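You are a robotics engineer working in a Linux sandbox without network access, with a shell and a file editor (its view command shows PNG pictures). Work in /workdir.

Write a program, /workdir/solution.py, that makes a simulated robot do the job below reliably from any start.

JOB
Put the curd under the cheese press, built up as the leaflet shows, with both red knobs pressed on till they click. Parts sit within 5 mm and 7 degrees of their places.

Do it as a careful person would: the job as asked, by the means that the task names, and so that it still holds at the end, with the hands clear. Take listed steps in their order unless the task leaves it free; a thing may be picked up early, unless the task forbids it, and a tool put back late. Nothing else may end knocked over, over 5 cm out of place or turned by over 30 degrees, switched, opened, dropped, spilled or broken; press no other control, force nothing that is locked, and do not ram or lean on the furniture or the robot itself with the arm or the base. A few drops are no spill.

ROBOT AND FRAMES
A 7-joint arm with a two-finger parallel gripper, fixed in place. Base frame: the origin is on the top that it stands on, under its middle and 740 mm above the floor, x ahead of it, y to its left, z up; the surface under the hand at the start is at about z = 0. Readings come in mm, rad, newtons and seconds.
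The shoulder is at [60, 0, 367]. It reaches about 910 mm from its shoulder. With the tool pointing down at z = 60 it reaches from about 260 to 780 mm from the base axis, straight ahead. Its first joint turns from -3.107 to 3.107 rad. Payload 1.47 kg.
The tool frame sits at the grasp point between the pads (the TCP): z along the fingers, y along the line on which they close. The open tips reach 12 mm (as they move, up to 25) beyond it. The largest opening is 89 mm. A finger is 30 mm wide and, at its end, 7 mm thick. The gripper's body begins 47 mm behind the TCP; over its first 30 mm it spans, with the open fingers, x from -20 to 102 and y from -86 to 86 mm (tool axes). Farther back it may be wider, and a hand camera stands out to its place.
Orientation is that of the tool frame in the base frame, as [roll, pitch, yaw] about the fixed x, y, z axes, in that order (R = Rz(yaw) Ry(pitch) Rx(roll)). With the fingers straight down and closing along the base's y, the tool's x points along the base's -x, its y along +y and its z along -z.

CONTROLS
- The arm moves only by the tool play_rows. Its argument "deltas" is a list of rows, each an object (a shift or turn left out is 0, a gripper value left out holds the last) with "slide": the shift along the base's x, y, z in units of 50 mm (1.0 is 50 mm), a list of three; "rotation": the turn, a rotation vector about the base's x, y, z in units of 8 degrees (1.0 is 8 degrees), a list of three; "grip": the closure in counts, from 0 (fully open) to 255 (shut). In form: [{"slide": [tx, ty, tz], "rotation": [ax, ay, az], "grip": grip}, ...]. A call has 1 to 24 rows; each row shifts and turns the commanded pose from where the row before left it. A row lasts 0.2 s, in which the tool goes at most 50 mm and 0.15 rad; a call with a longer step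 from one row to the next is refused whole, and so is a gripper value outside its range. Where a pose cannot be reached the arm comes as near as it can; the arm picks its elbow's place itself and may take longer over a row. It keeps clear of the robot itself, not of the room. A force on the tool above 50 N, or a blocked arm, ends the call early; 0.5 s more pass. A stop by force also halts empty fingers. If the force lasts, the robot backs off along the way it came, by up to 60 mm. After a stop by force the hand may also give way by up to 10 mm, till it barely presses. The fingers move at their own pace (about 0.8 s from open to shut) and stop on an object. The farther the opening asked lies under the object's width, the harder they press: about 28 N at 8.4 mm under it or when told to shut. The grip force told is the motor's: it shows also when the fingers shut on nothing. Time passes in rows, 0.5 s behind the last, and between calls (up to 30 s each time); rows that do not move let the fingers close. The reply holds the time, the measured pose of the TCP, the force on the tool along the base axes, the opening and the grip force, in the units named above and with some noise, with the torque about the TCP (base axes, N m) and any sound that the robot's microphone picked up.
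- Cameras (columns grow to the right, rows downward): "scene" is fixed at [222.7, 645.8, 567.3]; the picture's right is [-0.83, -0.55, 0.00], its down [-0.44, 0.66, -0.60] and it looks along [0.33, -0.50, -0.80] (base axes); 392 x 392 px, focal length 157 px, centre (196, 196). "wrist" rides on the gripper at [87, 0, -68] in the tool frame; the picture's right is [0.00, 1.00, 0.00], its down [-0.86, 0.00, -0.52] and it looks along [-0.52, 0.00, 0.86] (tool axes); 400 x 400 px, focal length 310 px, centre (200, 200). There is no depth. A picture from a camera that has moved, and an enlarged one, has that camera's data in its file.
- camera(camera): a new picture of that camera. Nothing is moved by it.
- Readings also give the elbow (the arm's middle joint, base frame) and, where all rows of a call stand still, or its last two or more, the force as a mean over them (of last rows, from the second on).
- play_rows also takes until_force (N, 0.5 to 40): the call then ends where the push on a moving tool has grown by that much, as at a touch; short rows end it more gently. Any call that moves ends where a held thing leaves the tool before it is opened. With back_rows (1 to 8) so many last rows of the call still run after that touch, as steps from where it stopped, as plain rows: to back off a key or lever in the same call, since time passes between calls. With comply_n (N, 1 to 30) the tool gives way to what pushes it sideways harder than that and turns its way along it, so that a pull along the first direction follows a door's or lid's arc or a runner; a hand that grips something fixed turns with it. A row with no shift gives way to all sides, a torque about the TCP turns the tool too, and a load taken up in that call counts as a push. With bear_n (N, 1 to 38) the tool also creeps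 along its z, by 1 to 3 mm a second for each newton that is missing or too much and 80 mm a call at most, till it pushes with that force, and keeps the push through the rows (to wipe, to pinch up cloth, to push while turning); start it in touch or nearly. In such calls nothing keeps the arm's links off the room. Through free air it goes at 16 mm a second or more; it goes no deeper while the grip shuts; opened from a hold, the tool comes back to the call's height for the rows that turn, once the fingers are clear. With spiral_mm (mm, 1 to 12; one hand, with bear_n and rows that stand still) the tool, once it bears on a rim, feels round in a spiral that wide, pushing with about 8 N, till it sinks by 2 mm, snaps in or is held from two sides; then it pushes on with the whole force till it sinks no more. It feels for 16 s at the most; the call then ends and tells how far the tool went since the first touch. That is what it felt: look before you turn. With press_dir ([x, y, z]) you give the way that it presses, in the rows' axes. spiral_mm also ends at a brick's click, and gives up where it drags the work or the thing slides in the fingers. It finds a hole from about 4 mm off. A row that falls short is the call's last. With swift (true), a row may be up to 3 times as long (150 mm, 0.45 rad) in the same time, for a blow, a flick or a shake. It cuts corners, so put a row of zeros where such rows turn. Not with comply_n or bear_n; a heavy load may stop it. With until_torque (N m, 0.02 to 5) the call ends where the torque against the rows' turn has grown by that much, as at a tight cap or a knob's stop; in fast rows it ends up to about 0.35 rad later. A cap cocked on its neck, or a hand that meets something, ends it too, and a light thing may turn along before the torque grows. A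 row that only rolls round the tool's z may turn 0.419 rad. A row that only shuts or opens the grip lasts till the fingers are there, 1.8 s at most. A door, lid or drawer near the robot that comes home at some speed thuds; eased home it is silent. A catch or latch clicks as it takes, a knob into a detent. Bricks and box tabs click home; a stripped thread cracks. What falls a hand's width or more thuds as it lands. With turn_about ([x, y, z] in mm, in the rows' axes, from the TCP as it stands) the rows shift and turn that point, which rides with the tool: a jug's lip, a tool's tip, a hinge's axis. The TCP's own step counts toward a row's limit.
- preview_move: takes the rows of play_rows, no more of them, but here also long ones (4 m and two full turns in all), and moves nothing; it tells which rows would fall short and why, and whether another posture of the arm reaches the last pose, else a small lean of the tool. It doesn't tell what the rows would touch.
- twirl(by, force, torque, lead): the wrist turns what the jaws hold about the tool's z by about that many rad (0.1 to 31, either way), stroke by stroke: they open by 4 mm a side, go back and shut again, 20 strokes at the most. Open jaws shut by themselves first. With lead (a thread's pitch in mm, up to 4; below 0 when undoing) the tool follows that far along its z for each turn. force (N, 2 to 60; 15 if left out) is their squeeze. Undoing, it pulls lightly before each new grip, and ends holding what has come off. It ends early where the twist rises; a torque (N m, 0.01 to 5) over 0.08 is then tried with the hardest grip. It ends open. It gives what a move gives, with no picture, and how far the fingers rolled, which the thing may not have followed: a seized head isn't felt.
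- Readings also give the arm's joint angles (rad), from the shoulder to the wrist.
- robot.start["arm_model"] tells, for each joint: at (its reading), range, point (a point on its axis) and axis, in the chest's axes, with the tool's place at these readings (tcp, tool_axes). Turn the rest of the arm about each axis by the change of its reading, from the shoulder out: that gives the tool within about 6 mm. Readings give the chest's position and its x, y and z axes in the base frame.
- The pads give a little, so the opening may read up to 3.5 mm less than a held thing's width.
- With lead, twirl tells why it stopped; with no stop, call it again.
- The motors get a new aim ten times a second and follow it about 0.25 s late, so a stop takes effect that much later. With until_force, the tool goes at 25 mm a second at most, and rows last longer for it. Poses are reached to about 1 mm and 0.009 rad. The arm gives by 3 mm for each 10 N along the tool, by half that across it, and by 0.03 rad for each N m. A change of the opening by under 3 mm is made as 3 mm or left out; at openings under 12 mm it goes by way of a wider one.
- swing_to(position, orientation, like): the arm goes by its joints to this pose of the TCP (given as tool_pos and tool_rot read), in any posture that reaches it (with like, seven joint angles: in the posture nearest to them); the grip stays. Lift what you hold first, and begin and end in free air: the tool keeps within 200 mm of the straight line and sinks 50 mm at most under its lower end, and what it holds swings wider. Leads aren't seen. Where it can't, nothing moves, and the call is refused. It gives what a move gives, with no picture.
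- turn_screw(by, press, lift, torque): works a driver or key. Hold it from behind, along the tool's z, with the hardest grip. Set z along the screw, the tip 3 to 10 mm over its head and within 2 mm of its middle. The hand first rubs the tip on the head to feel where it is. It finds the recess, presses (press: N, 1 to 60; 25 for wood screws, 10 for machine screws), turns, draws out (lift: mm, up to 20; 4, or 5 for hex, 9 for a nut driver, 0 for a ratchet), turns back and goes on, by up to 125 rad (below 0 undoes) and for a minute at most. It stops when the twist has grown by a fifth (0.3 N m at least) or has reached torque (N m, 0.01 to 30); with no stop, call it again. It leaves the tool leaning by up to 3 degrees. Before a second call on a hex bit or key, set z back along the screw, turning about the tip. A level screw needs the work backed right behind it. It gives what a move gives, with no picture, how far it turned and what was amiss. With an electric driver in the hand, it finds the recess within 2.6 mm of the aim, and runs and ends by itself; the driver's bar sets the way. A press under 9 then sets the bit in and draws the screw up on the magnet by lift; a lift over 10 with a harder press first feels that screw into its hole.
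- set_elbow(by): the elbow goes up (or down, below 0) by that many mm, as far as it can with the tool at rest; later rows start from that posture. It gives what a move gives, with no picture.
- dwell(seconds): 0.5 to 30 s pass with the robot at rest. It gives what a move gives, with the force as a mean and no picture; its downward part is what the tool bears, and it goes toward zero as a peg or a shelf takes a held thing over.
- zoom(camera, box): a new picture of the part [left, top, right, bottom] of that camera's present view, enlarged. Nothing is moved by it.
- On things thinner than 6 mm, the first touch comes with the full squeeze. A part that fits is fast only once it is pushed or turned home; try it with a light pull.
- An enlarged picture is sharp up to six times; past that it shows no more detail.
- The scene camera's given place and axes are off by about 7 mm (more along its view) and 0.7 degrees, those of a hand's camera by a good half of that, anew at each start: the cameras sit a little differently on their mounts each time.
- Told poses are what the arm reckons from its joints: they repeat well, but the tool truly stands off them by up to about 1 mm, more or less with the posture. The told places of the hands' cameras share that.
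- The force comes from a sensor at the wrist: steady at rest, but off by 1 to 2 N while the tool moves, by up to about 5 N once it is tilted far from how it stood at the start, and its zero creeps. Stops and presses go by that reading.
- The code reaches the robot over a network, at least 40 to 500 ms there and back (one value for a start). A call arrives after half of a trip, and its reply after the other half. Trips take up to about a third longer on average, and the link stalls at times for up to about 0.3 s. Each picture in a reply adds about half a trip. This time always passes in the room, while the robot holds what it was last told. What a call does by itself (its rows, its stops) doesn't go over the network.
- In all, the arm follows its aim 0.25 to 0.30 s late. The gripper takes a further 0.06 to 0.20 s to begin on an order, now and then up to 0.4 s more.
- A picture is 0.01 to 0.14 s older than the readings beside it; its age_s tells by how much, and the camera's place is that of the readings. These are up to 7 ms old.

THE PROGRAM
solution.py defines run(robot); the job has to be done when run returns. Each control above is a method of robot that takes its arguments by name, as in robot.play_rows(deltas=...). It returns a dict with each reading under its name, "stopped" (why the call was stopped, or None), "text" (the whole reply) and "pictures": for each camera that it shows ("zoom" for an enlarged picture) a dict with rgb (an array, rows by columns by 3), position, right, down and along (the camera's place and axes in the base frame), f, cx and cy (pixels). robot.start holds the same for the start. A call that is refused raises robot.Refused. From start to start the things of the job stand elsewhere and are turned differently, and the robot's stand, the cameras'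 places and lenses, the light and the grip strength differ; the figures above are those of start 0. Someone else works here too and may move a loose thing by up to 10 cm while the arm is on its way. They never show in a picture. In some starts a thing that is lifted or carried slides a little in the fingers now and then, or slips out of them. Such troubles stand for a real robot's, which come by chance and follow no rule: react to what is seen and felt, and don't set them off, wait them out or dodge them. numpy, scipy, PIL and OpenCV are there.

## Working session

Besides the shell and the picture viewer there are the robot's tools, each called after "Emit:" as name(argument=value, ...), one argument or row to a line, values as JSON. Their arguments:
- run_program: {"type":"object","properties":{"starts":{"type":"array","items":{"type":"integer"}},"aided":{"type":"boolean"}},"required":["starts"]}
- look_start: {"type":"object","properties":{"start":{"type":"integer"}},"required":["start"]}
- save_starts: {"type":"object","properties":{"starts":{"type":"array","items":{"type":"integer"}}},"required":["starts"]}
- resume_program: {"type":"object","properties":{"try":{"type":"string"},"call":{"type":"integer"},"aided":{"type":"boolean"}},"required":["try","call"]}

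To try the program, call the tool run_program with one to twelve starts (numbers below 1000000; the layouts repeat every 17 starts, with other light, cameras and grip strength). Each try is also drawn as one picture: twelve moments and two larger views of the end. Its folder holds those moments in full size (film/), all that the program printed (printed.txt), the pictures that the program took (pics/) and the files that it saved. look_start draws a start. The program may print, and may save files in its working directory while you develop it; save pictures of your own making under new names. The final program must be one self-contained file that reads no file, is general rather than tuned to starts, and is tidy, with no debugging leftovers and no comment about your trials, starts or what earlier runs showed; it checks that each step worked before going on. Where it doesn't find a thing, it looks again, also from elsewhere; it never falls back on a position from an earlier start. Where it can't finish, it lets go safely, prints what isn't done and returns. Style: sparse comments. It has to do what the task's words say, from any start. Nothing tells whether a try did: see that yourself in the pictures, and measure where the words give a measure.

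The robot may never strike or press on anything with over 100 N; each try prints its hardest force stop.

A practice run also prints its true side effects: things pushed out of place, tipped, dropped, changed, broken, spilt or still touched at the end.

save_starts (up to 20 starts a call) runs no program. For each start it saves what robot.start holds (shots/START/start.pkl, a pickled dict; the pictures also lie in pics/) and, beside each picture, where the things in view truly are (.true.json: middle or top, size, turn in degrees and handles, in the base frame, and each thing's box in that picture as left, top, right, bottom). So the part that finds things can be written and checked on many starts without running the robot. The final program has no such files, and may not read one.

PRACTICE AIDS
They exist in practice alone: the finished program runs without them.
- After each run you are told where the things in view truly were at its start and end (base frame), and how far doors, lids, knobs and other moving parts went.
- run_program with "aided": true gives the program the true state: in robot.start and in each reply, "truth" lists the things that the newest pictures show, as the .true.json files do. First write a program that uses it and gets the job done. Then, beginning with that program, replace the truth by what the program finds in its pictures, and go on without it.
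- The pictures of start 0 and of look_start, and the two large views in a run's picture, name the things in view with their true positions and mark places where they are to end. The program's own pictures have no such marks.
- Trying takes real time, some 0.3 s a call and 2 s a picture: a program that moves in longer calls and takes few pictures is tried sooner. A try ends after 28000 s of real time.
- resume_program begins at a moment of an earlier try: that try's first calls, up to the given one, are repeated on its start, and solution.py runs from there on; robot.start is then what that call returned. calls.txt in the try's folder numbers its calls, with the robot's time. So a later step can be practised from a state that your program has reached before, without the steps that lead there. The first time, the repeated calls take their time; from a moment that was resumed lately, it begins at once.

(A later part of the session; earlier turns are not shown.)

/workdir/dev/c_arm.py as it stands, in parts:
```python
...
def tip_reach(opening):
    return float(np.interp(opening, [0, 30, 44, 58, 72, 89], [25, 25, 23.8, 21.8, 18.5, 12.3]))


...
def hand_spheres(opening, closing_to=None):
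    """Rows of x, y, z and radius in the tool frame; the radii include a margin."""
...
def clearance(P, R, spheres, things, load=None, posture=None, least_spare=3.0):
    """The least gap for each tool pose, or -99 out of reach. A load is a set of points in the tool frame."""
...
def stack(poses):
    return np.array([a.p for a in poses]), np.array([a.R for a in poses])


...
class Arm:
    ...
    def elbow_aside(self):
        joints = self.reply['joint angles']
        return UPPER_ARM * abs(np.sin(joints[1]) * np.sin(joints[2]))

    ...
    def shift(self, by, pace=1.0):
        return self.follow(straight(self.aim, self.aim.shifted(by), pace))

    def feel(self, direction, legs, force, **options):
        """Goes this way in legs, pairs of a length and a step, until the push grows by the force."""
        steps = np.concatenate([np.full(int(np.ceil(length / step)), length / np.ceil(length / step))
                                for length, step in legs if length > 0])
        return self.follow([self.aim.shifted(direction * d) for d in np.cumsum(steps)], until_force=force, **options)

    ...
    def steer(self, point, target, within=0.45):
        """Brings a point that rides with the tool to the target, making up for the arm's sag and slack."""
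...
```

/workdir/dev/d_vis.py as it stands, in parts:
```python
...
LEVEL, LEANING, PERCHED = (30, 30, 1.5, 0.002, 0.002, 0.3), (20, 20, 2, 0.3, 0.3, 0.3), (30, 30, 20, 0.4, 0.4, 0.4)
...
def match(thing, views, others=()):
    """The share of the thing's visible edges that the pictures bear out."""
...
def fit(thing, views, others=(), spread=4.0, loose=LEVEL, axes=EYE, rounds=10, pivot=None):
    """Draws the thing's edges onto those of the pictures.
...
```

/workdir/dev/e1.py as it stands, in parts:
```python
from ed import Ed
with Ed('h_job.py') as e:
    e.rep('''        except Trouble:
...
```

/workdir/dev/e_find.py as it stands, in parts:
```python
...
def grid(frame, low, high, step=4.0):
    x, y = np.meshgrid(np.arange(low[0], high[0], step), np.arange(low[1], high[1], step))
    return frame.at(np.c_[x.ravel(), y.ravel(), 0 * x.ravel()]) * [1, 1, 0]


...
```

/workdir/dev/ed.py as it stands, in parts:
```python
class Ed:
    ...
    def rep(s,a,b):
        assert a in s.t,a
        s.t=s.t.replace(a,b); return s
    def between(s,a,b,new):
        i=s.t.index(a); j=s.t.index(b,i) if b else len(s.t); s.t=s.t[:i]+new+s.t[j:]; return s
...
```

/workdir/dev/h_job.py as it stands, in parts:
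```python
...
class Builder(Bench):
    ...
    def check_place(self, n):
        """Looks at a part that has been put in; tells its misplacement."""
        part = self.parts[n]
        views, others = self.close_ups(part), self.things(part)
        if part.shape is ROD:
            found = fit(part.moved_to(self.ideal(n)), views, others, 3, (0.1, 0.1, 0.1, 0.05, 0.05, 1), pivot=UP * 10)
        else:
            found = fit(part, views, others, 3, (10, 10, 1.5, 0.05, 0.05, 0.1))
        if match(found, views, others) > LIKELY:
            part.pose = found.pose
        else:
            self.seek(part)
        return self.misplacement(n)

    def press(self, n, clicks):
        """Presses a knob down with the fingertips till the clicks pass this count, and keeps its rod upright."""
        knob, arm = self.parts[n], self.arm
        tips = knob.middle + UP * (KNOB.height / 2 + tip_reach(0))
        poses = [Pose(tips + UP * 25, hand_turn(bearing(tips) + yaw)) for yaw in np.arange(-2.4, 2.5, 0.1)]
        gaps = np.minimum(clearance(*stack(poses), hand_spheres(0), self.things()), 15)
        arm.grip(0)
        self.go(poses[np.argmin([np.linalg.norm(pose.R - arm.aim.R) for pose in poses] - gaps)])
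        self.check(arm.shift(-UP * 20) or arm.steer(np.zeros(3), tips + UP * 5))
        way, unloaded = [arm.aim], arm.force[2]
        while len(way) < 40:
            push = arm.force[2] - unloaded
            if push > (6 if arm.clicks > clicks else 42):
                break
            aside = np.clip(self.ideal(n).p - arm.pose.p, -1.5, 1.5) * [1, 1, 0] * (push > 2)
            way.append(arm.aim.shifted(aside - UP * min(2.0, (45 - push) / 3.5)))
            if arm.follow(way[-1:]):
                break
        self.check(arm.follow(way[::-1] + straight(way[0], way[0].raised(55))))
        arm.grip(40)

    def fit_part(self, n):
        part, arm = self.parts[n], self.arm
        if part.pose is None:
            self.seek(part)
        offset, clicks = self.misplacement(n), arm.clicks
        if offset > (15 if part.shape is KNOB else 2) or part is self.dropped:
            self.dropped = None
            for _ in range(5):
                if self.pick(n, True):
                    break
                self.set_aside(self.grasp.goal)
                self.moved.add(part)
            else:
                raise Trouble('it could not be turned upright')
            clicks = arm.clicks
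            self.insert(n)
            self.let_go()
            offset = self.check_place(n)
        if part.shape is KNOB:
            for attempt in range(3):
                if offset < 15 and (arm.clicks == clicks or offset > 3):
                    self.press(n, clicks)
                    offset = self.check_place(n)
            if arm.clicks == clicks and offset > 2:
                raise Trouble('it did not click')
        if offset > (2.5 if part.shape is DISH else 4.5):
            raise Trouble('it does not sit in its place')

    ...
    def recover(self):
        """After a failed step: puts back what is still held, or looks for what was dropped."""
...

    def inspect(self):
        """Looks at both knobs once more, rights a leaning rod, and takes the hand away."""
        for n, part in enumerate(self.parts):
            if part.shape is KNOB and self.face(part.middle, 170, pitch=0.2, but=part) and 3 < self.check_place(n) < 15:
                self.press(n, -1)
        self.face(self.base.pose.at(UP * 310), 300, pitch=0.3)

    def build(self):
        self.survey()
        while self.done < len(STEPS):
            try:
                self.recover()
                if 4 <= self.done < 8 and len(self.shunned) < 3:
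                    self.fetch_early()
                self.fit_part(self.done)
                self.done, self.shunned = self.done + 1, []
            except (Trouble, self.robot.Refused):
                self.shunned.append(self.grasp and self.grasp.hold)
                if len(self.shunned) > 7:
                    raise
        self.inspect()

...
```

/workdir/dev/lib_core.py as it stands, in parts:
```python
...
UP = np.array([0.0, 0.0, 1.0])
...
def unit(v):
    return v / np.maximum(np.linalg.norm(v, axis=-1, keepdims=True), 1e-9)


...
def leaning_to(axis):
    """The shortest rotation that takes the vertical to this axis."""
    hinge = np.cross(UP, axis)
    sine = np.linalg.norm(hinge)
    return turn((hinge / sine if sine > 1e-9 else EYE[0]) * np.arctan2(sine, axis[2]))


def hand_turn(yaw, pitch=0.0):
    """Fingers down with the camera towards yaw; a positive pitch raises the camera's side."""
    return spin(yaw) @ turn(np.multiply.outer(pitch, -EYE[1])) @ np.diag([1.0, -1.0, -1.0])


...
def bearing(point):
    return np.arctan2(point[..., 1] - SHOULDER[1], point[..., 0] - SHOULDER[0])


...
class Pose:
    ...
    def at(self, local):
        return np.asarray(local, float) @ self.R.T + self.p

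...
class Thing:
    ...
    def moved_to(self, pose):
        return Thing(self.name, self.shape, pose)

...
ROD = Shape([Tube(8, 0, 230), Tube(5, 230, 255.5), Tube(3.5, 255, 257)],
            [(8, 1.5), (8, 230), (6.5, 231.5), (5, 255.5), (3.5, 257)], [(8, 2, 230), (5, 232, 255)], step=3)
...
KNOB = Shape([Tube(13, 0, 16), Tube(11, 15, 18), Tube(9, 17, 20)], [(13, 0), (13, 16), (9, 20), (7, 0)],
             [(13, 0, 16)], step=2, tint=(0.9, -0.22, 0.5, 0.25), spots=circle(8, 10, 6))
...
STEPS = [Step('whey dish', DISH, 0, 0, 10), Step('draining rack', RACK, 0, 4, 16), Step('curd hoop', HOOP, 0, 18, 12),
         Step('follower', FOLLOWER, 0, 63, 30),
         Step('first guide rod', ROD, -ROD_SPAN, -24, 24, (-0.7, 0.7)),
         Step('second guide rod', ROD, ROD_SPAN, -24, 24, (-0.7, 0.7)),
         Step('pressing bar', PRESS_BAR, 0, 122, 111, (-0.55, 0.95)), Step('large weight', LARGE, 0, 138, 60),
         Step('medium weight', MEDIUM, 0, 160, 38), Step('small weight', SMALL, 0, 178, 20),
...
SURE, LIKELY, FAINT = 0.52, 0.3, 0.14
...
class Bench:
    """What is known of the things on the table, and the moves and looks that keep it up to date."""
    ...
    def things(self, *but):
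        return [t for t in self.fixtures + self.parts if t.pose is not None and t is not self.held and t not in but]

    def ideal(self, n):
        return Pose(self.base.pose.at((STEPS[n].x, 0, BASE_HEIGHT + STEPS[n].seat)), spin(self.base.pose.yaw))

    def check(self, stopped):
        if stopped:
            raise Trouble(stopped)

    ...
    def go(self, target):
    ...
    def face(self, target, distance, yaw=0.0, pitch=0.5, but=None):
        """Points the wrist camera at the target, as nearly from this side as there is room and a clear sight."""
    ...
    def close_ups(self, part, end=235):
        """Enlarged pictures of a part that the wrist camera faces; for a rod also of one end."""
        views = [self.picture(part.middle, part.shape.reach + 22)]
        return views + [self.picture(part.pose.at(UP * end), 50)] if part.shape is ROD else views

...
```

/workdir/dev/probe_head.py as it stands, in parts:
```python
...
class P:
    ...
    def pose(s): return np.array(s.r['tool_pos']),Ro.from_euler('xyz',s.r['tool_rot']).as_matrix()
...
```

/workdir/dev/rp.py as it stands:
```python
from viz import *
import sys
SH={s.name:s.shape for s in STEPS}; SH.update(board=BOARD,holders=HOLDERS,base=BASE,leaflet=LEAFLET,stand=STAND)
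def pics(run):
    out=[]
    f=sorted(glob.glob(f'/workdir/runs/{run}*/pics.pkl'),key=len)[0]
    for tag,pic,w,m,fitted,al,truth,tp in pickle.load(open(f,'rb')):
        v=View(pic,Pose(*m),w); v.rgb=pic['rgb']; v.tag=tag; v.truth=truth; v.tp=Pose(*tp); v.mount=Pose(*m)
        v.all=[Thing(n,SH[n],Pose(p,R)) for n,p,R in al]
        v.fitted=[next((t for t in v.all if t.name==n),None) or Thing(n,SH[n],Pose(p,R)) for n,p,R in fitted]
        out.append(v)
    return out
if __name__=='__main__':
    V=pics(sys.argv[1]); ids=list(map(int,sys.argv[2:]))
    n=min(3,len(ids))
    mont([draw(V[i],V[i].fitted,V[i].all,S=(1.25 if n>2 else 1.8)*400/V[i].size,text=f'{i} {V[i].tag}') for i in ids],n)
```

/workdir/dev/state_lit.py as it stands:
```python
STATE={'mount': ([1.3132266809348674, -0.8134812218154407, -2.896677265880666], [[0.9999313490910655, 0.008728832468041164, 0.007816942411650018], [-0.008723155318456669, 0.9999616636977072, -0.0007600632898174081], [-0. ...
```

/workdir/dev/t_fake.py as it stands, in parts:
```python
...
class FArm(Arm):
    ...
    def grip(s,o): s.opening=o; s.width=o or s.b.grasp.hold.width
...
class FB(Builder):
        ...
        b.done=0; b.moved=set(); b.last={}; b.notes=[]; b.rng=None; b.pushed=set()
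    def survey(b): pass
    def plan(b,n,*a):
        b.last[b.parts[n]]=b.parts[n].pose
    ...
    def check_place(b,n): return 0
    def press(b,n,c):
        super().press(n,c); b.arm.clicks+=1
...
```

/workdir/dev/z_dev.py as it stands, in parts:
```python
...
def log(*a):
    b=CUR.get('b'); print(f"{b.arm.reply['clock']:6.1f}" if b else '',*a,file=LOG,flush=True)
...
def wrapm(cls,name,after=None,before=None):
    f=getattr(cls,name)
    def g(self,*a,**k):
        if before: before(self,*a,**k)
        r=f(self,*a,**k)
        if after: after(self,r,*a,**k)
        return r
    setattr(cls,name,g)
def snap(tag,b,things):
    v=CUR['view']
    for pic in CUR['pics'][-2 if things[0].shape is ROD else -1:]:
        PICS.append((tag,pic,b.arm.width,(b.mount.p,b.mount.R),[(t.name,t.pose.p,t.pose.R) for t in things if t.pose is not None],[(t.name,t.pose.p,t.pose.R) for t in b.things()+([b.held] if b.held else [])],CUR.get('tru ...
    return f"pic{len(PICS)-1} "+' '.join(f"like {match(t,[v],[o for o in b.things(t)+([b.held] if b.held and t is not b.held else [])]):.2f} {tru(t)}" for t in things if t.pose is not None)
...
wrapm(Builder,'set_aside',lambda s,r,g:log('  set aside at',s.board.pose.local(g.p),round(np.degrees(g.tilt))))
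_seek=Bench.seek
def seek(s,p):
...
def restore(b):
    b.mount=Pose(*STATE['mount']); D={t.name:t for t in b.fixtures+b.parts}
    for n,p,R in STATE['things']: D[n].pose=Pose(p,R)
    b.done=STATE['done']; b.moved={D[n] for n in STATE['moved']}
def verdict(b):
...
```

```bash
cd /workdir/dev && (nohup sh -c 'for s in 2 4; do python t_fake.py $s $(seq 0 16); done' > /tmp/f2.txt 2>&1 &) ; python - <<'E'
import glob,re,numpy as np,collections
D=collections.defaultdict(list);M=collections.defaultdict(list)
for f in glob.glob('/workdir/runs/02[347]_*/log.txt'):
    cur=None
    for l in open(f):
        if 'PICK' in l: cur=' '.join(l.split()[2:-1])
        if ' held ' in l:
            k=list(map(float,re.findall(r'like (-?[\d.]+)',l)))
            D[cur]+=k[1:]
            M[cur]+=[np.hypot(*list(map(float,m.split()))[:2]) for m in re.findall(r'\[([^\]]*)\]',l.split('guides')[1])]
for k,v in D.items():
    if v: print(k,len(v),np.round(np.percentile(v,[0,5,15,50]),2),np.mean(np.array(v)<0.3).round(2),np.round(np.percentile(M[k],[50,90,100]),1))
E
cat d_vis.py | sed -n 1,200p
```

```text
# ---------------------------------------------------------------- pictures

LEVEL, LEANING, PERCHED = (30, 30, 1.5, 0.002, 0.002, 0.3), (20, 20, 2, 0.3, 0.3, 0.3), (30, 30, 20, 0.4, 0.4, 0.4)


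class View:
    """A picture with its camera. The mount is the camera's measured offset from its told place."""

    def __init__(self, picture, mount=None, opening=None):
        axes = np.c_[picture['right'], picture['down'], picture['along']]
        self.told = Pose(picture['position'], Rotation.from_matrix(axes).as_matrix())
        self.camera = self.told @ mount if mount else self.told
        self.tool = self.told @ CAMERA_MOUNT.inverse()
        self.f, self.centre = picture['f'], vec(picture['cx'], picture['cy']) - 0.5
        self.size = picture['rgb'].shape[0]
        self.colour = cv2.GaussianBlur(np.log(picture['rgb'].astype(np.float32) + 20), (0, 0), 0.9)
        self.gx, self.gy = (cv2.Sobel(self.colour, -1, *order, scale=0.125) for order in ((1, 0), (0, 1)))
        self.fingers = [] if opening is None else finger_boxes(opening)

    def project(self, points):
        local = self.camera.local(points)
        depth = np.maximum(local[..., 2], 1)
        return self.centre + self.f * local[..., :2] / depth[..., None], depth

    def shows(self, points, things=()):
        flat = points.reshape(-1, 3)
        uv, depth = self.project(flat)
        seen = (depth > 30) & (uv > 2).all(1) & (uv < self.size - 3).all(1)
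        for box in self.fingers:
            local = self.tool.local(flat[seen])
            seen[seen] = ~box.blocks(local, self.tool.local(self.camera.p) - local)
        for thing in things:
            if seen.any():
                rays, to = unit(flat[seen] - self.camera.p), thing.middle - self.camera.p
                if (to @ to - (rays @ to) ** 2).min() < thing.shape.reach ** 2:
                    seen[seen] = ~thing.hides(flat[seen], self.camera.p)
        return seen.reshape(points.shape[:-1])

    @staticmethod
    def sample(image, uv):
        flat = uv.reshape(-1, 2).astype(np.float32)
        grid = np.vstack([flat, np.zeros((-len(flat) % 512 + 512, 2), np.float32)]).reshape(-1, 512, 2)
        values = cv2.remap(image, grid, None, cv2.INTER_LINEAR, borderMode=cv2.BORDER_REPLICATE)
        return values.reshape(-1, *image.shape[2:])[:len(flat)].reshape(uv.shape[:-1] + image.shape[2:])

    def tints(self, points):
        """Log red and log blue against green, and the brightness, at these points."""
        red, green, blue = np.moveaxis(self.sample(self.colour, self.project(points)[0]), -1, 0)
        return red - green, blue - green, green

    def normals(self, points, tangents):
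        uv, depth = self.project(points)
        along = unit(self.project(points + tangents)[0] - uv)
        return uv, np.stack([-along[..., 1], along[..., 0]], -1), depth

    def contrast(self, uv, normals):
        """The change of colour along the normals, and how much like a clean edge that is, from 0 to 1."""
        gx, gy = self.sample(self.gx, uv), self.sample(self.gy, uv)
        across = ((gx * normals[..., :1] + gy * normals[..., 1:]) ** 2).sum(-1)
        total = (gx * gx + gy * gy).sum(-1) + 1e-9
        return np.sqrt(across), across / (across + 0.022 ** 2) * (across / total) ** 8

    def edge_field(self, blur):
        """The edges as vectors at twice their normals' angle, blurred by so many pixels."""
        xx, xy, yy = ((a * b).sum(-1) for a, b in ((self.gx, self.gx), (self.gx, self.gy), (self.gy, self.gy)))
        field = np.dstack([xx - yy, 2 * xy]) / (xx + yy + 0.022 ** 2)[..., None]
        return cv2.GaussianBlur(field, (0, 0), blur) * max(1.0, blur / 2)

    def edges_near(self, uv, normals, spread):
        """Offsets in pixels of the edges along each normal, and their weights, which fall off with the spread."""
        stride = max(1.0, spread / 6)
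        count = int(2.5 * spread / stride) + 2
        offsets = np.arange(-count, count + 1) * stride
        slope, quality = self.contrast(uv[:, None] + offsets[:, None] * normals[:, None], normals[:, None])
        before, here, after = slope[:, :-2], slope[:, 1:-1], slope[:, 2:]
        peaks = (here > before) & (here >= after)
        places = offsets[1:-1] + np.where(peaks, 0.5 * stride * (after - before) / (2 * here - before - after + 1e-9), 0)
        return places, peaks * quality[:, 1:-1] * np.exp(-0.5 * (places / spread) ** 2)


def visible_edges(thing, view, others):
    """The thing's edge points and directions, in its own frame, that this view shows."""
    points, tangents = thing.shape.outline(thing.pose.local(view.camera.p))
    seen = view.shows(thing.pose.at(points), [thing, *others])
    return points[seen], tangents[seen]


def edge_pull(view, points, tangents, spread):
    """For each point: how far its edge is off in pixels, with what weight, and the pixels per mm of its shift."""
    uv, normals, depth = view.normals(points, tangents)
    spread = max(0.8, spread * view.f / np.median(depth))
    places, weights = view.edges_near(uv, normals, spread)
    total = weights.sum(1)
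    miss = (weights * places).sum(1) / (total + 1e-9)
    gain = np.c_[normals * view.f, -((uv - view.centre) * normals).sum(1)] / depth[:, None] @ view.camera.R.T
    return miss, total / (total + 0.25) / spread ** 2, gain, weights.max(1)


def match(thing, views, others=()):
    """The share of the thing's visible edges that the pictures bear out."""
    hits = []
    for view in views:
        points, tangents = visible_edges(thing, view, others)
        if len(points):
            hits.extend(edge_pull(view, thing.pose.at(points), tangents @ thing.pose.R.T, 0.5)[3])
    return np.sum(hits) / (len(hits) + 4)


def fit(thing, views, others=(), spread=4.0, loose=LEVEL, axes=EYE, rounds=10, pivot=None):
    """Draws the thing's edges onto those of the pictures.

    Loose bounds the shifts of its pivot along the axes and its turns about them."""
    frame, pivot = np.kron(np.eye(2), axes), thing.shape.middle if pivot is None else pivot
    stiffness, moved = frame * (4 / np.square(loose)) @ frame.T, np.zeros(6)
    for i, width in enumerate(np.r_[np.geomspace(spread, 0.4, rounds - 2), 0.4, 0.4]):
        if i % 3 == 0:
            outlines = [visible_edges(thing, view, others) for view in views]
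        middle, normal, pull = thing.pose.at(pivot), stiffness, -stiffness @ moved
        for view, (points, tangents) in zip(views, outlines):
            if len(points):
                points = thing.pose.at(points)
                miss, weight, gain, _ = edge_pull(view, points, tangents @ thing.pose.R.T, width)
                weight *= min(1.0, thing.shape.trust / len(points))
                jacobian = np.c_[gain, np.cross(points - middle, gain)]
                normal = normal + jacobian.T * weight @ jacobian
                pull = pull + jacobian.T @ (weight * miss)
        step = 1.4 ** (i < rounds - 2) * np.linalg.solve(normal, pull)
        if thing.shape.round:
            step[3:] -= (step[3:] @ thing.pose.axis) * thing.pose.axis
        moved += step
        R = turn(step[3:]) @ thing.pose.R
        thing = thing.moved_to(Pose(middle + step[:3] - R @ pivot, R))
    return thing


def find_board(views):
    """The board's rough place, from its blue in pictures laid flat. None if they don't show it."""
    cell, half = 6.0, 170
    axis = np.arange(-half, half + 1) * cell
    ground = np.stack(np.broadcast_arrays(axis[None], axis[:, None], BOARD_TOP), -1)
    evidence = np.zeros(ground.shape[:2], np.float32)
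    for view in views:
        red, blue, _ = view.tints(ground)
        evidence += view.shows(ground) * (1.0 * (blue - red > 0.12) * (red < -0.05) - 1.0 * (blue - red < -0.4))
    evidence, best = np.clip(evidence, -1, 1), (0, None)
    patch = ground[half - 80:half + 81, half - 80:half + 81]
    for yaw in np.radians(np.arange(0, 360, 2)):
        x, y, _ = np.moveaxis(patch @ spin(yaw), -1, 0)
        outside = np.maximum(np.abs(x) - 390, np.abs(y + 60) - 160)
        pattern = np.where((np.abs(x) < 120) & (np.abs(y) < 75), -1, (outside < 0) - 0.5 * (np.abs(outside - 20) < 20))
        _, score, _, (i, j) = cv2.minMaxLoc(cv2.filter2D(evidence, -1, pattern.astype(np.float32)))
        if score > best[0]:
            best = score, Pose((axis[i], axis[j], 0), spin(yaw))
    return best[1] if best[0] > 2000 else None


def calibrate(views, base, others, mount, spread):
    """Fits the wrist camera's mount and the base's place together, from pictures taken all round the base."""
    stiffness = np.diag(4 / np.square([30, 30, 1, 0.001, 0.001, 0.3, 6, 6, 6, 0.02, 0.02, 0.02]))
    moved = np.zeros(12)
    for width in np.r_[np.geomspace(spread, 0.4, 14), 0.4, 0.4]:
        normal, pull = stiffness.copy(), -stiffness @ moved
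        for view in views:
            view.camera = view.told @ mount
            points, tangents = visible_edges(base, view, others)
            if len(points) > 20:
                points = base.pose.at(points)
                miss, weight, gain, _ = edge_pull(view, points, tangents @ base.pose.R.T, width)
                local = gain @ view.camera.R
                jacobian = np.c_[gain, np.cross(points - base.pose.p, gain), -local,
                                 -np.cross(view.camera.local(points), local)]
                normal += jacobian.T * weight @ jacobian
                pull += jacobian.T @ (weight * miss)
        step = np.linalg.solve(normal, pull)
        moved += step
        base = base.moved_to(Pose(base.pose.p + step[:3], turn(step[3:6]) @ base.pose.R))
        mount = mount @ Pose(step[6:9], turn(step[9:]))
    for view in views:
        view.camera = view.told @ mount
    return base, mount

Traceback (most recent call last):
  File "<stdin>", line 10, in <module>
IndexError: list index out of range
```

```bash
cd /workdir/dev && python - <<'E'
import glob,re,numpy as np,collections
D=collections.defaultdict(list);M=collections.defaultdict(list)
for f in glob.glob('/workdir/runs/02[347]_*/log.txt'):
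    cur=None
    for l in open(f):
        if 'PICK' in l: cur=' '.join(l.split()[2:-1])
        if ' held ' in l and 'guides' in l:
            k=list(map(float,re.findall(r'like (-?[\d.]+)',l)))
            D[cur]+=k[1:]
            M[cur]+=[np.hypot(*list(map(float,m.split()))[:2]) for m in re.findall(r'\[([^\]]*)\]',l.split('guides')[1])]
for k,v in D.items():
    if v: print(k,len(v),np.round(np.percentile(v,[0,5,15,50]),2),np.mean(np.array(v)<0.3).round(2),np.round(np.percentile(M[k],[50,90,100]),1))
E
cat e_find.py; sed -n '/UNTANGLE/,$p' ../runs/027_start83/log.txt | cut -c1-210 | head -70
```

```text
whey dish 36 [0.63 0.64 0.65 0.71] 0.0 [0.1 0.3 0.4]
draining rack 36 [0.31 0.42 0.47 0.57] 0.0 [0.1 0.2 0.2]
curd hoop 37 [0.52 0.55 0.56 0.6 ] 0.0 [0.1 0.2 0.4]
follower 36 [0.55 0.57 0.62 0.66] 0.0 [0.1 0.3 0.3]
first guide rod 36 [0.53 0.58 0.73 0.8 ] 0.0 [0.2 0.4 0.5]
second guide rod 32 [0.64 0.71 0.74 0.8 ] 0.0 [0.1 0.2 0.4]
pressing bar 60 [0.   0.   0.   0.36] 0.45 [0.  0.1 0.3]
large weight 30 [0.6  0.63 0.69 0.74] 0.0 [0.1 0.3 0.4]
medium weight 28 [0.39 0.56 0.59 0.66] 0.0 [0.1 0.3 0.5]
small weight 28 [0.46 0.52 0.55 0.64] 0.0 [0.1 0.4 0.4]
tie bar 56 [0. 0. 0. 0.] 0.88 [0.  0.2 0.6]
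first knob 54 [0.   0.   0.   0.18] 0.54 [0.  0.3 0.7]
second knob 20 [0.25 0.39 0.42 0.56] 0.05 [0.1 0.5 0.8]
# ---------------------------------------------------------------- finding things

PALE = (LEAFLET, DISH, HOOP, PRESS_BAR, BASE)


def tinted(shape, view, points):
    """Whether these points have the shape's colour; a pale thing may also be overexposed."""
    red, blue, green = view.tints(points)
    washed_out = (red + green > 5.58) & (red < shape.tint[0] + shape.tint[2]) & (shape in PALE)
    return (washed_out | (np.abs(red - shape.tint[0]) < shape.tint[2])
            & (np.abs(blue - shape.tint[1]) < shape.tint[3]))


def gleam(line, views, others):
    """For each point of a line: in how many views it is on a streak of bright bare metal, and in how many it is seen."""
    hits, seen = 0, 0
    for view in views:
        across = unit(np.cross(line[-1] - line[0], line - view.camera.p))
        red, blue, green = view.tints(line + np.multiply.outer(np.arange(-10, 11, 2), across))
        shine, shown = blue + green, view.shows(line, others)
        streak = shine[3:8].max(0) - np.maximum(shine[:3].min(0), shine[8:].min(0)) > 0.15
        hits, seen = hits + (shown & streak & (np.abs(red[5] - 0.03) < 0.11) & (np.abs(blue[5] + 0.1) < 0.15)), seen + shown
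    return hits, seen


def has_fallen(thing):
    return thing.shape is ROD and thing.pose.tilt > 0.5


def likeness(thing, views, others):
    """How well the pictures bear out the thing's edges and colour, from 0 to 1."""
    score = match(thing, views, others)
    if has_fallen(thing):
        hits, seen = gleam(thing.pose.at(np.outer(np.arange(4, 230, 6), UP)), views, others)
        return (score + hits.sum() / (seen.sum() + 1)) / 2
    if thing.shape.tint:
        spots = thing.pose.at(thing.shape.spots)
        hits = np.concatenate([tinted(thing.shape, v, spots)[v.shows(spots, others)] for v in views])
        score *= min(1.0, 1.5 * (hits.sum() + 0.5) / (len(hits) + 1))
    return score


def attitudes(shape, board, tumbled):
    """The rotations in which a part may rest, each with whether it needs an edge to lean on."""
    def all_round(lean, end):
        return [spin(yaw) @ turn(lean * EYE[0]) for yaw in np.arange(0, end, min(0.4, 6 / shape.reach))]

    flat = [EYE] if shape.round else all_round(0, np.pi)
    if tumbled:
        flat += [R @ turn(np.pi * EYE[0]) for R in flat]
        flat += all_round({FOLLOWER: 1.98, PRESS_BAR: 1.85}.get(shape, np.pi / 2), 2 * np.pi)
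    if shape is KNOB:
        flat += all_round(np.pi - 0.8, 2 * np.pi) + all_round(0.65, 2 * np.pi)
    result = [(R, False) for R in flat]
    if shape.width < 60 and shape is not ROD:
        most = np.arcsin(min(0.8, BOARD_TOP / shape.width))
        leans = [0.6 * most, most] if most > 0.4 else [0.85 * most]
        for lean, side in itertools.product(leans, range(8)):
            hinge = board.pose.R @ spin(side * np.pi / 4)[:, 0]
            result += [(turn(lean * hinge) @ R, True) for R in ([EYE] if shape.round else all_round(0, np.pi)[::2])]
    return result


def support(points, board, base):
    """The height of the table, the board or the base under these points."""
    height = np.zeros(points.shape[:-1])
    for thing in (board, base):
        slab = thing.shape.solids[0]
        over = (np.abs(thing.pose.local(points) - slab.middle) < slab.half)[..., :2].all(-1)
        height[over] = thing.pose.p[2] + 2 * slab.half[2]
    return height


def resting(shape, places, views, board, base, tumbled):
    """For each attitude, where the part's origin is when it rests with its middle over one of the places."""
    if shape.tint:
        spots = (places + UP * support(places, board, base)[:, None])[:, None] + shape.spots[::2]
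        places = places[sum((tinted(shape, view, spots) & view.shows(spots)).sum(1) for view in views) > 1]
    under = support(places, board, base)
    beside = np.max([support(places + step, board, base) for step in circle(shape.width, 0, 8)], axis=0) > under
    for R, leaning in attitudes(shape, board, tumbled):
        keep = beside if leaning else slice(None)
        origins = places[keep] - R @ shape.middle
        origins[:, 2] = under[keep] - (shape.skin @ R[2]).min()
        yield R, origins


def straight_edges(view):
    """The rays to both ends of each long straight edge in the picture."""
    found = cv2.createLineSegmentDetector().detect(np.uint8(95 * np.maximum(view.colour[..., 2] - 3, 0)))[0]
    ends = np.reshape([] if found is None else found, (-1, 2, 2))
    ends = ends[np.linalg.norm(ends[:, 0] - ends[:, 1], axis=1) > 40]
    return np.dstack([(ends - view.centre) / view.f, np.ones((len(ends), 2))]) @ view.camera.R.T


def lines_in_space(views):
    """The ends of the straight edges over the table that two of the views have in common."""
    edges = {view: straight_edges(view) for view in views}
    for a, b in itertools.combinations(views, 2):
        for rays, other in itertools.product(edges[a], edges[b]):
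            normal = np.cross(*other)
            ends = a.camera.p + rays * ((b.camera.p - a.camera.p) @ normal / (rays @ normal + 1e-9))[:, None]
            if 50 < np.linalg.norm(ends[1] - ends[0]) < 265 and -5 < ends[:, 2].min() < 150:
                first, last = b.project(b.camera.p + 100 * other)[0]
                low, high = np.sort((b.project(ends)[0] - first) @ (last - first) / np.sum((last - first) ** 2))
                if min(high, 1) - max(low, 0) > 0.5 * min(1, high - low):
                    yield ends


def fallen_rods(views, others):
    """Rotations and origins for a rod along each of the lines that gleam most."""
    found, span = [], np.ones(int(ROD.height / 4))
    for start, end in lines_in_space(views):
        line = start + np.outer(np.arange(-220, 270, 4), unit(end - start))
        hits, seen = gleam(line, views, others)
        scores = np.convolve(2 * hits - seen - 3 * (line[:, 2] < -5), span, 'valid')
        found.append((scores.max(), line[scores.argmax() + len(span) // 2], unit(end - start)))
    offsets = np.array(list(itertools.product((-4, 0, 4), (-4, 0, 4), range(-15, 16, 3)))) - ROD.middle
    for score, middle, axis in sorted(found, key=lambda row: -row[0])[:6]:
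        for R in (leaning_to(axis), leaning_to(-axis)) * int(score > 20):
            yield R, middle + offsets @ R.T


def has_room(thing, others):
    skin = thing.pose.at(thing.shape.skin)
    return all((other.distance(skin) < -3).mean() < 0.1 and other.distance(thing.middle) > 0 for other in others)


def guesses(thing, views, others, options, count, alike, coloured=True):
    """The poses among the options, pairs of a rotation and origins, whose outlines stand out most."""
    shape, found, fields = thing.shape, [], {}
    for R, origins in options:
        if coloured and shape.tint and len(origins):
            spots = origins[:, None] + shape.spots[::2] @ R.T
            seen = [view.shows(spots) for view in views]
            hits = sum((tinted(shape, view, spots) & mask).sum(1) for view, mask in zip(views, seen))
            origins = origins[hits > 0.4 * np.sum(seen, axis=(0, 2)) + 1]
        if not len(origins):
            continue
        total, weight = np.zeros(len(origins)), np.zeros(len(origins))
        for view in views:
            rows = np.flatnonzero(view.shows(origins[:, None] + shape.ends @ R.T).any(1))
            if len(rows):
                eye = (view.camera.p - origins[rows].mean(0)) @ R
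                points, tangents = shape.outline(eye)
                chosen = np.flatnonzero(~thing.moved_to(Pose()).hides(points, eye))
                chosen = chosen[np.linspace(0, len(chosen) - 1, 56).astype(int)]
                outline = origins[rows, None] + points[chosen] @ R.T
                uv, n, depth = view.normals(outline, tangents[chosen] @ R.T)
                if view not in fields:
                    fields[view] = view.edge_field(min(8, max(1.0, 2 * view.f / np.median(depth))))
                field, seen = view.sample(fields[view], uv), view.shows(outline)
                agreement = field[..., 0] * (n[..., 0] ** 2 - n[..., 1] ** 2) + 2 * field[..., 1] * n[..., 0] * n[..., 1]
                total[rows] += (agreement * seen).sum(1)
                weight[rows] += seen.sum(1)
        scores = total / (weight + 30)
        for _ in range(4):
            best = scores.argmax()
            if scores[best] > 0.05:
                found.append((scores[best], thing.moved_to(Pose(origins[best], R))))
            scores[np.linalg.norm(origins - origins[best], axis=1) < 25] = 0
    kept = []
    for _, guess in sorted(found, key=lambda pair: -pair[0]):
        if has_room(guess, others) and sum(np.linalg.norm(guess.middle - k.middle) < 25 for k in kept) < alike:
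            kept.append(guess)
        if len(kept) == count:
            break
    return kept


def freedom(thing):
    return LEVEL if abs(thing.pose.axis[2]) > 0.999 else PERCHED if has_fallen(thing) else LEANING


def search(thing, views, others, options, count=12, alike=4):
    """The best fit among the options, with its likeness."""
    best = 0.0, None
    for guess in guesses(thing, views, others, options, count, alike):
        near = [view for view in views if view.shows(guess.pose.at(thing.shape.skin)).mean() > 0.15]
        if near:
            loose = freedom(guess)
            guess = fit(guess, near, others, 3, loose, rounds=8)
            score = likeness(guess, near, others) * (0.93 if loose is LEANING else 1)
            best = max(best, (score, guess), key=lambda pair: pair[0])
    return best


def grid(frame, low, high, step=4.0):
    x, y = np.meshgrid(np.arange(low[0], high[0], step), np.arange(low[1], high[1], step))
    return frame.at(np.c_[x.ravel(), y.ravel(), 0 * x.ravel()]) * [1, 1, 0]


def find_fallen(rod, views, others):
    """A fallen rod near this pose. It takes views from two sides to tell its height and which end is its tip."""
    if np.linalg.norm(views[0].camera.p - views[-1].camera.p) < 50:
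        return fit(rod, views, others, 3, (3, 3, 0.3, 0.003, 0.003, 0.03))
    moves = [Pose(UP * (z + slide), R) for z, R in ((0, EYE), (231.5, hand_turn(0))) for slide in range(-24, 25, 6)]
    for _ in range(2):
        rivals = [fit(rod.moved_to(rod.pose @ move), views, others, spread, PERCHED) for move in moves for spread in (1.5, 4)]
        rod = max(rivals, key=lambda t: match(t, views, others) + match(Thing('tip', ROD_TIP, t.pose), views, others) / 2)
    return rod


def find_held(part, pinch, tool, views, others, sag=5.0):
    """The held part near where it was taken or, if that is clearly better, slid in the fingers; with its match."""
    hinge, pivot = tool.R[:, 1], part.pose.at(pinch)
    level = unit(np.cross(hinge, UP))
    axes = np.c_[level, hinge, np.cross(level, hinge)]
    swing = 0.012 if part.shape is ROD and pinch[2] > 200 else 0.08

    def settle(guess, spread):
        found = fit(guess, views, others, spread, (1.6, 0.6, sag, 0.03, swing, 0.06), axes, pivot=pinch)
        away = np.linalg.norm((found.pose.at(pinch) - pivot) @ axes * [1, 1, 1.5 / sag])
        away += 2 / swing * np.linalg.norm(turn_between(part.pose.R, found.pose.R))
        return match(found, views, others) - 0.012 * away, found

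    best = settle(part, 2.5)
    if best[0] < 0.62:
        places = pivot + np.array(list(itertools.product(range(-6, 7, 2), [0], np.arange(-5, 3) * 0.4 * sag))) @ axes.T
        yaws = [0] if part.shape.round else np.arange(-0.2, 0.21, 0.04)
        turns = [turn(pitch * hinge) @ turn(yaw * axes[:, 2]) @ part.pose.R
                 for pitch in np.arange(-8, 9) * swing / 2 for yaw in yaws]
        for guess in guesses(part, views, [], [(R, places - R @ pinch) for R in turns], 10, 10, False):
            score, found = settle(guess, 1.5)
            best = max(best, (score - 0.03, found), key=lambda pair: pair[0])
    return best


 721.5   UNTANGLE [-0.2  1.1 -0.9  1.9  0.3  0.7  1.7] [ 194.9 -502.6   72.7]
 732.6   untangled [-0.8 -0.  -0.5  1.6 -0.   1.5  0. ]
 741.0   held True pic60 like 0.82 err[-1.1 -0.2 -1.6] tilt 14.2/14 d [0.2 0.5 0.7] [0.3 0.3 0.3] guides
 742.1    # 461 play_rows stopped in row 14: touch  F [0.1, -0.2, -0.1] w 25.7
 748.6   set aside at [-172.5 -172.4   17.3] 15
 748.6 PICK first knob #463
 756.2   confirm True pic61 like 0.76 err[-0.3 -0.3 -0.4] tilt 0.0/0
 761.1   confirm True pic62 like 0.77 err[-0.4 -0.3 -0.6] tilt 0.0/0
 765.7   steer 2 [-0.4  0.1 -0.4] rot [ 0.1  0.1 -0.4]
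 771.6   picked #479 direct=True cost 10 pitch 0 aside 0 width 25.1 force [ 0.9 -0.1 -0.7]
 781.0   held True pic63 like 0.72 err[-0.4  0.3 -0.5] tilt 0.2/0 like 0.06 err[-7.1 -7.9 -1.5] tilt 0.0/5 d [-0.4  0.2  0.5] [ 0.1 -0.1  0. ] guides [0. 0. 0.]
 782.5   held True pic64 like 0.77 err[-0.6  0.1 -1.3] tilt 0.2/0 like 0.01 err[-7.1 -7.9 -1.5] tilt 0.0/5 d [-0.3 -0.1 -0.4] [-0.  -0.1 -0. ] guides [0. 0. 0.]
 786.3   steer 3 [-0.8  0.2 -0. ] rot [ 0.  -0.3 -0.1]
 786.3    # 492 play_rows stopped in row 10: touch  F [0.2, 0.1, 0.5] w 25.1
 789.0    # 493 play_rows stopped in row 6: touch  F [0.4, -0.4, 0.1] w 25.1
 792.1   held True pic65 like 0.73 err[-0.4 -0.  -0.7] tilt 0.4/1 like 0.08 err[-7.1 -6.9 -1.5] tilt 0.0/5 d [0.  0.1 0.4] [0. 0. 0.] guides [0. 0. 0.]
 793.4   held True pic66 like 0.74 err[-0.3 -0.3 -0.5] tilt 0.3/1 like 0.00 err[-7.1 -6.9 -1.5] tilt 0.0/5 d [-0.1  0.2 -0. ] [0.1 0.  0. ] guides [0. 0. 0.]
 797.2   steer 3 [-0.9 -0.3  0.8] rot [ 0.1  0.3 -0.1]
 797.2    # 502 play_rows stopped in row 11: touch  F [0.2, -0.2, 0.5] w 25.1
 799.9    # 503 play_rows stopped in row 6: touch  F [0.5, -0.4, -0.6] w 25.1
 803.1   held True pic67 like 0.77 err[-0.6 -0.6 -0.7] tilt 0.9/1 like 0.08 err[-8.1 -6.9 -1.5] tilt 0.0/5 d [-0.  -0.1  0.1] [-0.1 -0.  -0. ] guides [0. 0. 0.]
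 804.4   held True pic68 like 0.71 err[ 0.3 -0.4 -0.6] tilt 0.2/0 like 0.00 err[-8.1 -6.9 -1.5] tilt 0.0/5 d [ 0.2 -0.1  0.1] [0.  0.1 0. ] guides [0. 0. 0.]
 805.5   steer 0 [-0.1 -0.4  0. ] rot [-0.  -0.2 -0.1]
 805.5    # 509 play_rows stopped in row 11: touch  F [0.2, 0.0, 0.3] w 25.1
 808.2    # 510 play_rows stopped in row 6: touch  F [0.8, -0.5, 0.4] w 25.1
 811.5   held True pic69 like 0.74 err[ 0.1 -0.7 -0.8] tilt 0.6/1 like 0.19 err[-8.1 -6.9 -1.5] tilt 0.0/5 d [-0.1  0.   0.1] [-0.  -0.1 -0. ] guides [0. 0. 0.]
 812.8   held True pic70 like 0.74 err[ 0.1 -0.4 -1. ] tilt 0.2/1 like 0.00 err[-8.1 -6.9 -1.5] tilt 0.0/5 d [ 0.   0.2 -0.1] [0.1 0.  0. ] guides [0. 0. 0.]
 816.5   steer 3 [ 0.2 -0.2  0. ] rot [-0.1  0.2 -0.1]
 816.5    # 519 play_rows stopped in row 11: touch  F [0.4, -0.3, 0.9] w 25.1
 819.4    # 520 play_rows stopped in row 6: touch  F [0.1, 0.1, 0.8] w 25.1
 822.6   TROUBLE #521 it does not go in ['build', 'fit_part', 'g', 'insert']
 833.0   held True pic71 like 0.72 err[-0.5 -0.1 -0.7] tilt 0.2/0 d [-0.  -0.3 -0.4] [-0.2  0.2 -0. ] guides
 834.1    # 530 play_rows stopped in row 13: touch  F [0.4, -0.3, 0.0] w 25.1
 840.2   set aside at [-169.4 -174.3   13.4] 0
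 840.2 PICK first knob #532
 841.3   confirm True pic72 like 0.76 err[ 0.  -0.2 -0.4] tilt 0.0/0
 845.3   confirm True pic73 like 0.78 err[-0.1  0.6 -0.9] tilt 0.0/0
 847.9   steer 0 [-0.3 -0.3  0.3] rot [-0.1  0.  -0. ]
 854.0   picked #541 direct=True cost 11 pitch -15 aside 0 width 25.1 force [ 0.4 -0.1 -0.8]
 861.7   held True pic74 like 0.70 err[ 0.4  0.7 -0.5] tilt 0.3/0 like 0.12 err[-8.1 -5.9 -1.5] tilt 0.0/5 d [-0.2  0.2  0.2] [ 0.2  0.1 -0.1] guides [0. 0. 0.]
 863.2   held True pic75 like 0.66 err[-0.4  0.6 -1.4] tilt 0.4/0 like 0.14 err[-8.1 -5.9 -1.5] tilt 0.0/5 d [-0.1  0.1 -0. ] [ 0.  -0.2 -0. ] guides [0. 0. 0.]
 866.0   steer 2 [0.  0.2 0.4] rot [-0.1  0.4 -0. ]
 866.0    # 552 play_rows stopped in row 15: touch  F [0.1, 0.2, 0.7] w 25.1
 869.7   inserted [-0.4 -1.2  0.8] [0.1 0.2 0.7]
 869.7    # 553 play_rows  {'heard': 'thud'} F [0.0, -0.3, -0.7] w 37.6
 872.8   SEEK first knob
 948.9   confirm True pic76 like 0.68 err[-0.6  0.2 -0.8] tilt 89.5/90
 948.9   found first knob [  49.4 -513.8   26.2]
 948.9   offset 528.2 pic77 like 0.68 err[-0.6  0.2 -0.8] tilt 89.5/90 off [-205.4 -179.  -263.3]
 948.9   TROUBLE #613 it did not click ['<module>', 'run', 'build', 'fit_part']
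 948.9 PICK first knob #613
 954.0   confirm True pic78 like 0.77 err[-0.7  0.5 -0.9] tilt 89.7/90
 968.5   confirm True pic79 like 0.76 err[-0.8  0.1 -1. ] tilt 90.1/90
 974.2   steer 1 [-0.2 -0.1 -0.2] rot [0.2 0.3 0.3]
 980.0   picked #629 direct=False cost 24 pitch 75 aside -8 width 25.7 force [ 0.2 -0.4 -1.2]
1001.3   held True pic80 like 0.80 err[-0.6  0.1 -0.6] tilt 14.6/15 d [0.4 0.4 0.4] [ 0.1 -0.   0.3] guides
1002.4    # 643 play_rows stopped in row 13: touch  F [0.6, -0.4, -0.5] w 25.7
1008.5   set aside at [-352.4 -185.3   17.3] 15
1008.5 PICK first knob #645
1017.6   confirm True pic81 like 0.75 err[-0.1 -0.6  0.7] tilt 0.1/0
1021.8   confirm True pic82 like 0.75 err[-0.  -0.3  0.1] tilt 0.1/0
1025.0   steer 1 [-0.1 -0.4  0.1] rot [ 0.3  0.3 -0.1]
1030.8   picked #661 direct=True cost 12 pitch 0 aside 0 width 25.7 force [ 0.7 -0.3 -1.2]
1043.7   held True pic83 like 0.71 err[ 0.1  0.1 -0.1] tilt 0.3/0 like 0.09 err[-8.1 -6.9 -1.5] tilt 0.0/5 d [-0.4  0.1  0.8] [ 0.  0. -0.] guides [0. 0. 0.]
1045.2   held True pic84 like 0.73 err[ 0.4  0.2 -0.6] tilt 0.3/0 like 0.00 err[-8.1 -6.9 -1.5] tilt 0.0/5 d [-0.1  0.1 -0.1] [ 0.1 -0.2  0. ] guides [0. 0. 0.]
1049.0   steer 3 [-0.3 -0.7  0.4] rot [-0.3 -0.   0.1]
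1049.0    # 677 play_rows stopped in row 10: touch  F [0.0, -0.7, 0.7] w 25.7
1051.7    # 678 play_rows stopped in row 6: touch  F [0.3, -0.3, 0.5] w 25.7
1054.8   held True pic85 like 0.72 err[-0.5  0.  -1. ] tilt 0.5/1 like 0.14 err[-8.1 -6.9 -1.5] tilt 0.0/5 d [0.  0.  0.6] [ 0.1 -0.1  0. ] guides [0. 0. 0.]
1056.1   held True pic86 like 0.72 err[ 0.  -0.  -0.8] tilt 0.1/0 like 0.00 err[-8.1 -6.9 -1.5] tilt 0.0/5 d [-0.  -0.1 -0.3] [-0.1  0.2 -0. ] guides [0. 0. 0.]
```

```bash
cd /workdir/dev && python - <<'E'
from ed import Ed
with Ed('d_vis.py') as e:
    e.rep("LEVEL, LEANING, PERCHED = (30, 30, 1.5, 0.002, 0.002, 0.3), (20, 20, 2, 0.3, 0.3, 0.3), (30, 30, 20, 0.4, 0.4, 0.4)\n",
          "LEVEL, LEANING = (30, 30, 1.5, 0.002, 0.002, 0.3), (20, 20, 2, 0.3, 0.3, 0.3)\nPERCHED, ROOTED = (30, 30, 20, 0.4, 0.4, 0.4), (0.1, 0.1, 0.1, 0.05, 0.05, 1)\n")
with Ed('e_find.py') as e:
    e.rep("def find_held(",'''def find_standing(rod, views, others):
    """A rod whose foot is in this place: upright, unless a lean fits the pictures clearly better."""
    leans = [leaning_to(unit(UP * ROD.height + offset)) for offset in grid(Pose(), (-24, -24), (25, 25), 8)]
    rivals = [fit(rod.moved_to(Pose(rod.pose.p, R)), views, others, 3, ROOTED, pivot=UP * 10) for R in leans]
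    best = max(rivals, key=lambda t: match(t, views, others))
    return best if match(best, views, others) > max(LIKELY, match(rod, views, others)) + 0.08 else rod


def find_held(''')
with Ed('h_job.py') as e:
    e.rep("(0.1, 0.1, 0.1, 0.05, 0.05, 1)","ROOTED")
    e.between("    def press(","        way, unloaded",'''    def come_over(self, point, opening):
        """Brings the hand down to 5 mm over this point, with the fingers straight down."""
        arm = self.arm
        poses = [Pose(point + UP * 35, hand_turn(bearing(point) + yaw)) for yaw in np.arange(-2.4, 2.5, 0.1)]
        gaps = np.minimum(clearance(*stack(poses), hand_spheres(opening), self.things()), 15)
        arm.grip(opening)
        self.go(poses[np.argmin([np.linalg.norm(pose.R - arm.aim.R) for pose in poses] - gaps)])
        self.check(arm.feel(-UP, [(30, 5)], 8) or arm.steer(np.zeros(3), point + UP * 5))

    def press(self, n, clicks):
        """Presses a knob down with the fingertips till the clicks pass this count, and keeps its rod upright."""
        arm = self.arm
        self.come_over(self.parts[n].middle + UP * (KNOB.height / 2 + tip_reach(0)), 0)
''')
    e.rep("    def fit_part(",'''    def right_rod(self, n):
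        """Looks at a standing rod from two sides and, if it leans, pulls it upright by its top."""
        rod, arm, upright = self.parts[n], self.arm, self.ideal(n)
        top = UP * (ROD.height - 8 + tip_reach(0))
        for _ in range(3):
            views = sum((self.close_ups(rod) for yaw in (-0.9, 0.9)
                         if self.face(upright.at(UP * 200), 240, yaw, 0.0, rod)), [])
            rod.pose = find_standing(rod.moved_to(upright), views, self.things(rod)).pose
            if rod.pose.tilt < 0.012:
                return
            self.come_over(rod.pose.at(top) - UP * 5, 44)
            arm.grip(0)
            arm.shift((upright.p - arm.pose.p) * [1, 1, 0], 0.1)
            arm.grip(44)
            rod.pose = upright
            self.check(arm.shift(UP * 50))

    def right_rods(self):
        for n in range(self.done):
            if STEPS[n].shape is ROD:
                self.right_rod(n)

    def fit_part(''')
    e.between("    def inspect(","    def build",'''    def inspect(self):
        """Looks at the rods once more and takes the hand away."""
        self.right_rods()
        self.face(self.base.pose.at(UP * 310), 300, pitch=0.3)

''')
    e.rep("""                self.recover()
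                if 4 <=""","""                self.recover()
                if self.shunned:
                    self.right_rods()
                if 4 <=""")
with Ed('z_dev.py') as e:
    e.rep("_seek=Bench.seek","""_fs=find_standing
def find_standing(rod,views,others):
    r=_fs(rod,views,others); log('  standing',len(views),f"{match(rod,views,others):.2f}->{match(r,views,others):.2f}",r.pose.axis*257,snap('rod',CUR['b'],[r])); return r
wrapm(Arm,'travel',lambda s,r,*a:(r or s.elbow_aside()>75) and log('  travel',r and r[:30],'aside',round(s.elbow_aside()),f"#{CUR['n']}"))
_seek=Bench.seek""")
    e.rep("b.done=STATE['done'];","b.done=STATE['done']; b.shunned=STATE.get('shunned',[]);")
with Ed('t_fake.py') as e:
    e.rep("    def survey(b): pass","    def survey(b): pass\n    def right_rods(b): pass")
E
python mkstate.py 027_start83 463; echo "STATE['shunned']=[None]" >> state_lit.py; ./build.sh dev/state_lit.py dev/z_dev.py; cat /tmp/f2.txt
```

```text
(no output)
```

Emit:
resume_program(
  try="runs/027_start83",
  call=463,
  aided=true,
)

```text
start 83: the program ran to its end; ended at 1289 s after 373 calls; force stops 0; side effects: none; picture: runs/029_start83/film.png
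truly, at the start (base frame, mm): cheese press base middle [350.0, -335.0, 42.0], turned 0.0 degrees; guide rod middle [145.0, -270.0, 143.0], turned 0.0 degrees; guide rod middle [555.0, -270.0, 143.0], turned 0.0 degrees; whey dish middle [11.0, -276.0, 24.0], turned 135.0 degrees; draining rack middle [-3.0, -530.0, 27.0], turned 149.0 degrees; curd hoop middle [305.0, -473.0, 52.0], turned 3.0 degrees; press follower middle [149.0, -545.0, 44.0], turned -175.0 degrees; pressing bar middle [685.0, -375.0, 62.0], turned 90.0 degrees; large iron weight middle [564.0, -454.0, 25.0], turned -48.0 degrees; medium iron weight middle [510.0, -317.0, 23.0], turned 178.0 degrees; small iron weight middle [601.0, -228.0, 18.0], turned -167.0 degrees; top tie bar middle [500.0, -525.0, 31.0], turned 0.0 degrees; rod end knob middle [784.0, -358.0, 10.0], turned 151.0 degrees; rod end knob middle [762.0, -304.0, 13.0], turned -79.0 degrees
truly, at the end (base frame, mm): cheese press base middle [350.0, -335.0, 42.0], turned 0.0 degrees; guide rod middle [255.0, -333.0, 164.0], turned 14.0 degrees; guide rod middle [445.0, -335.0, 164.0], turned -15.0 degrees; whey dish middle [351.0, -334.0, 69.0], turned -158.0 degrees; draining rack middle [350.0, -335.0, 76.0], turned 180.0 degrees; curd hoop middle [348.0, -334.0, 114.0], turned 18.0 degrees; press follower middle [347.0, -336.0, 151.0], turned -140.0 degrees; pressing bar middle [351.0, -333.0, 219.0], turned -1.0 degrees; large iron weight middle [350.0, -332.0, 208.0], turned -39.0 degrees; medium iron weight middle [350.0, -332.0, 228.0], turned 119.0 degrees; small iron weight middle [350.0, -333.0, 245.0], turned -169.0 degrees; top tie bar middle [350.0, -333.0, 274.0], turned -1.0 degrees; rod end knob middle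 [255.0, -332.0, 291.0], turned -15.0 degrees; rod end knob middle [445.0, -335.0, 291.0], turned 65.0 degrees
done 13 ['11:it does not go in']
off 1 0 2 3 2 1 2 3 3 2 2 3 1 clicks 2
```

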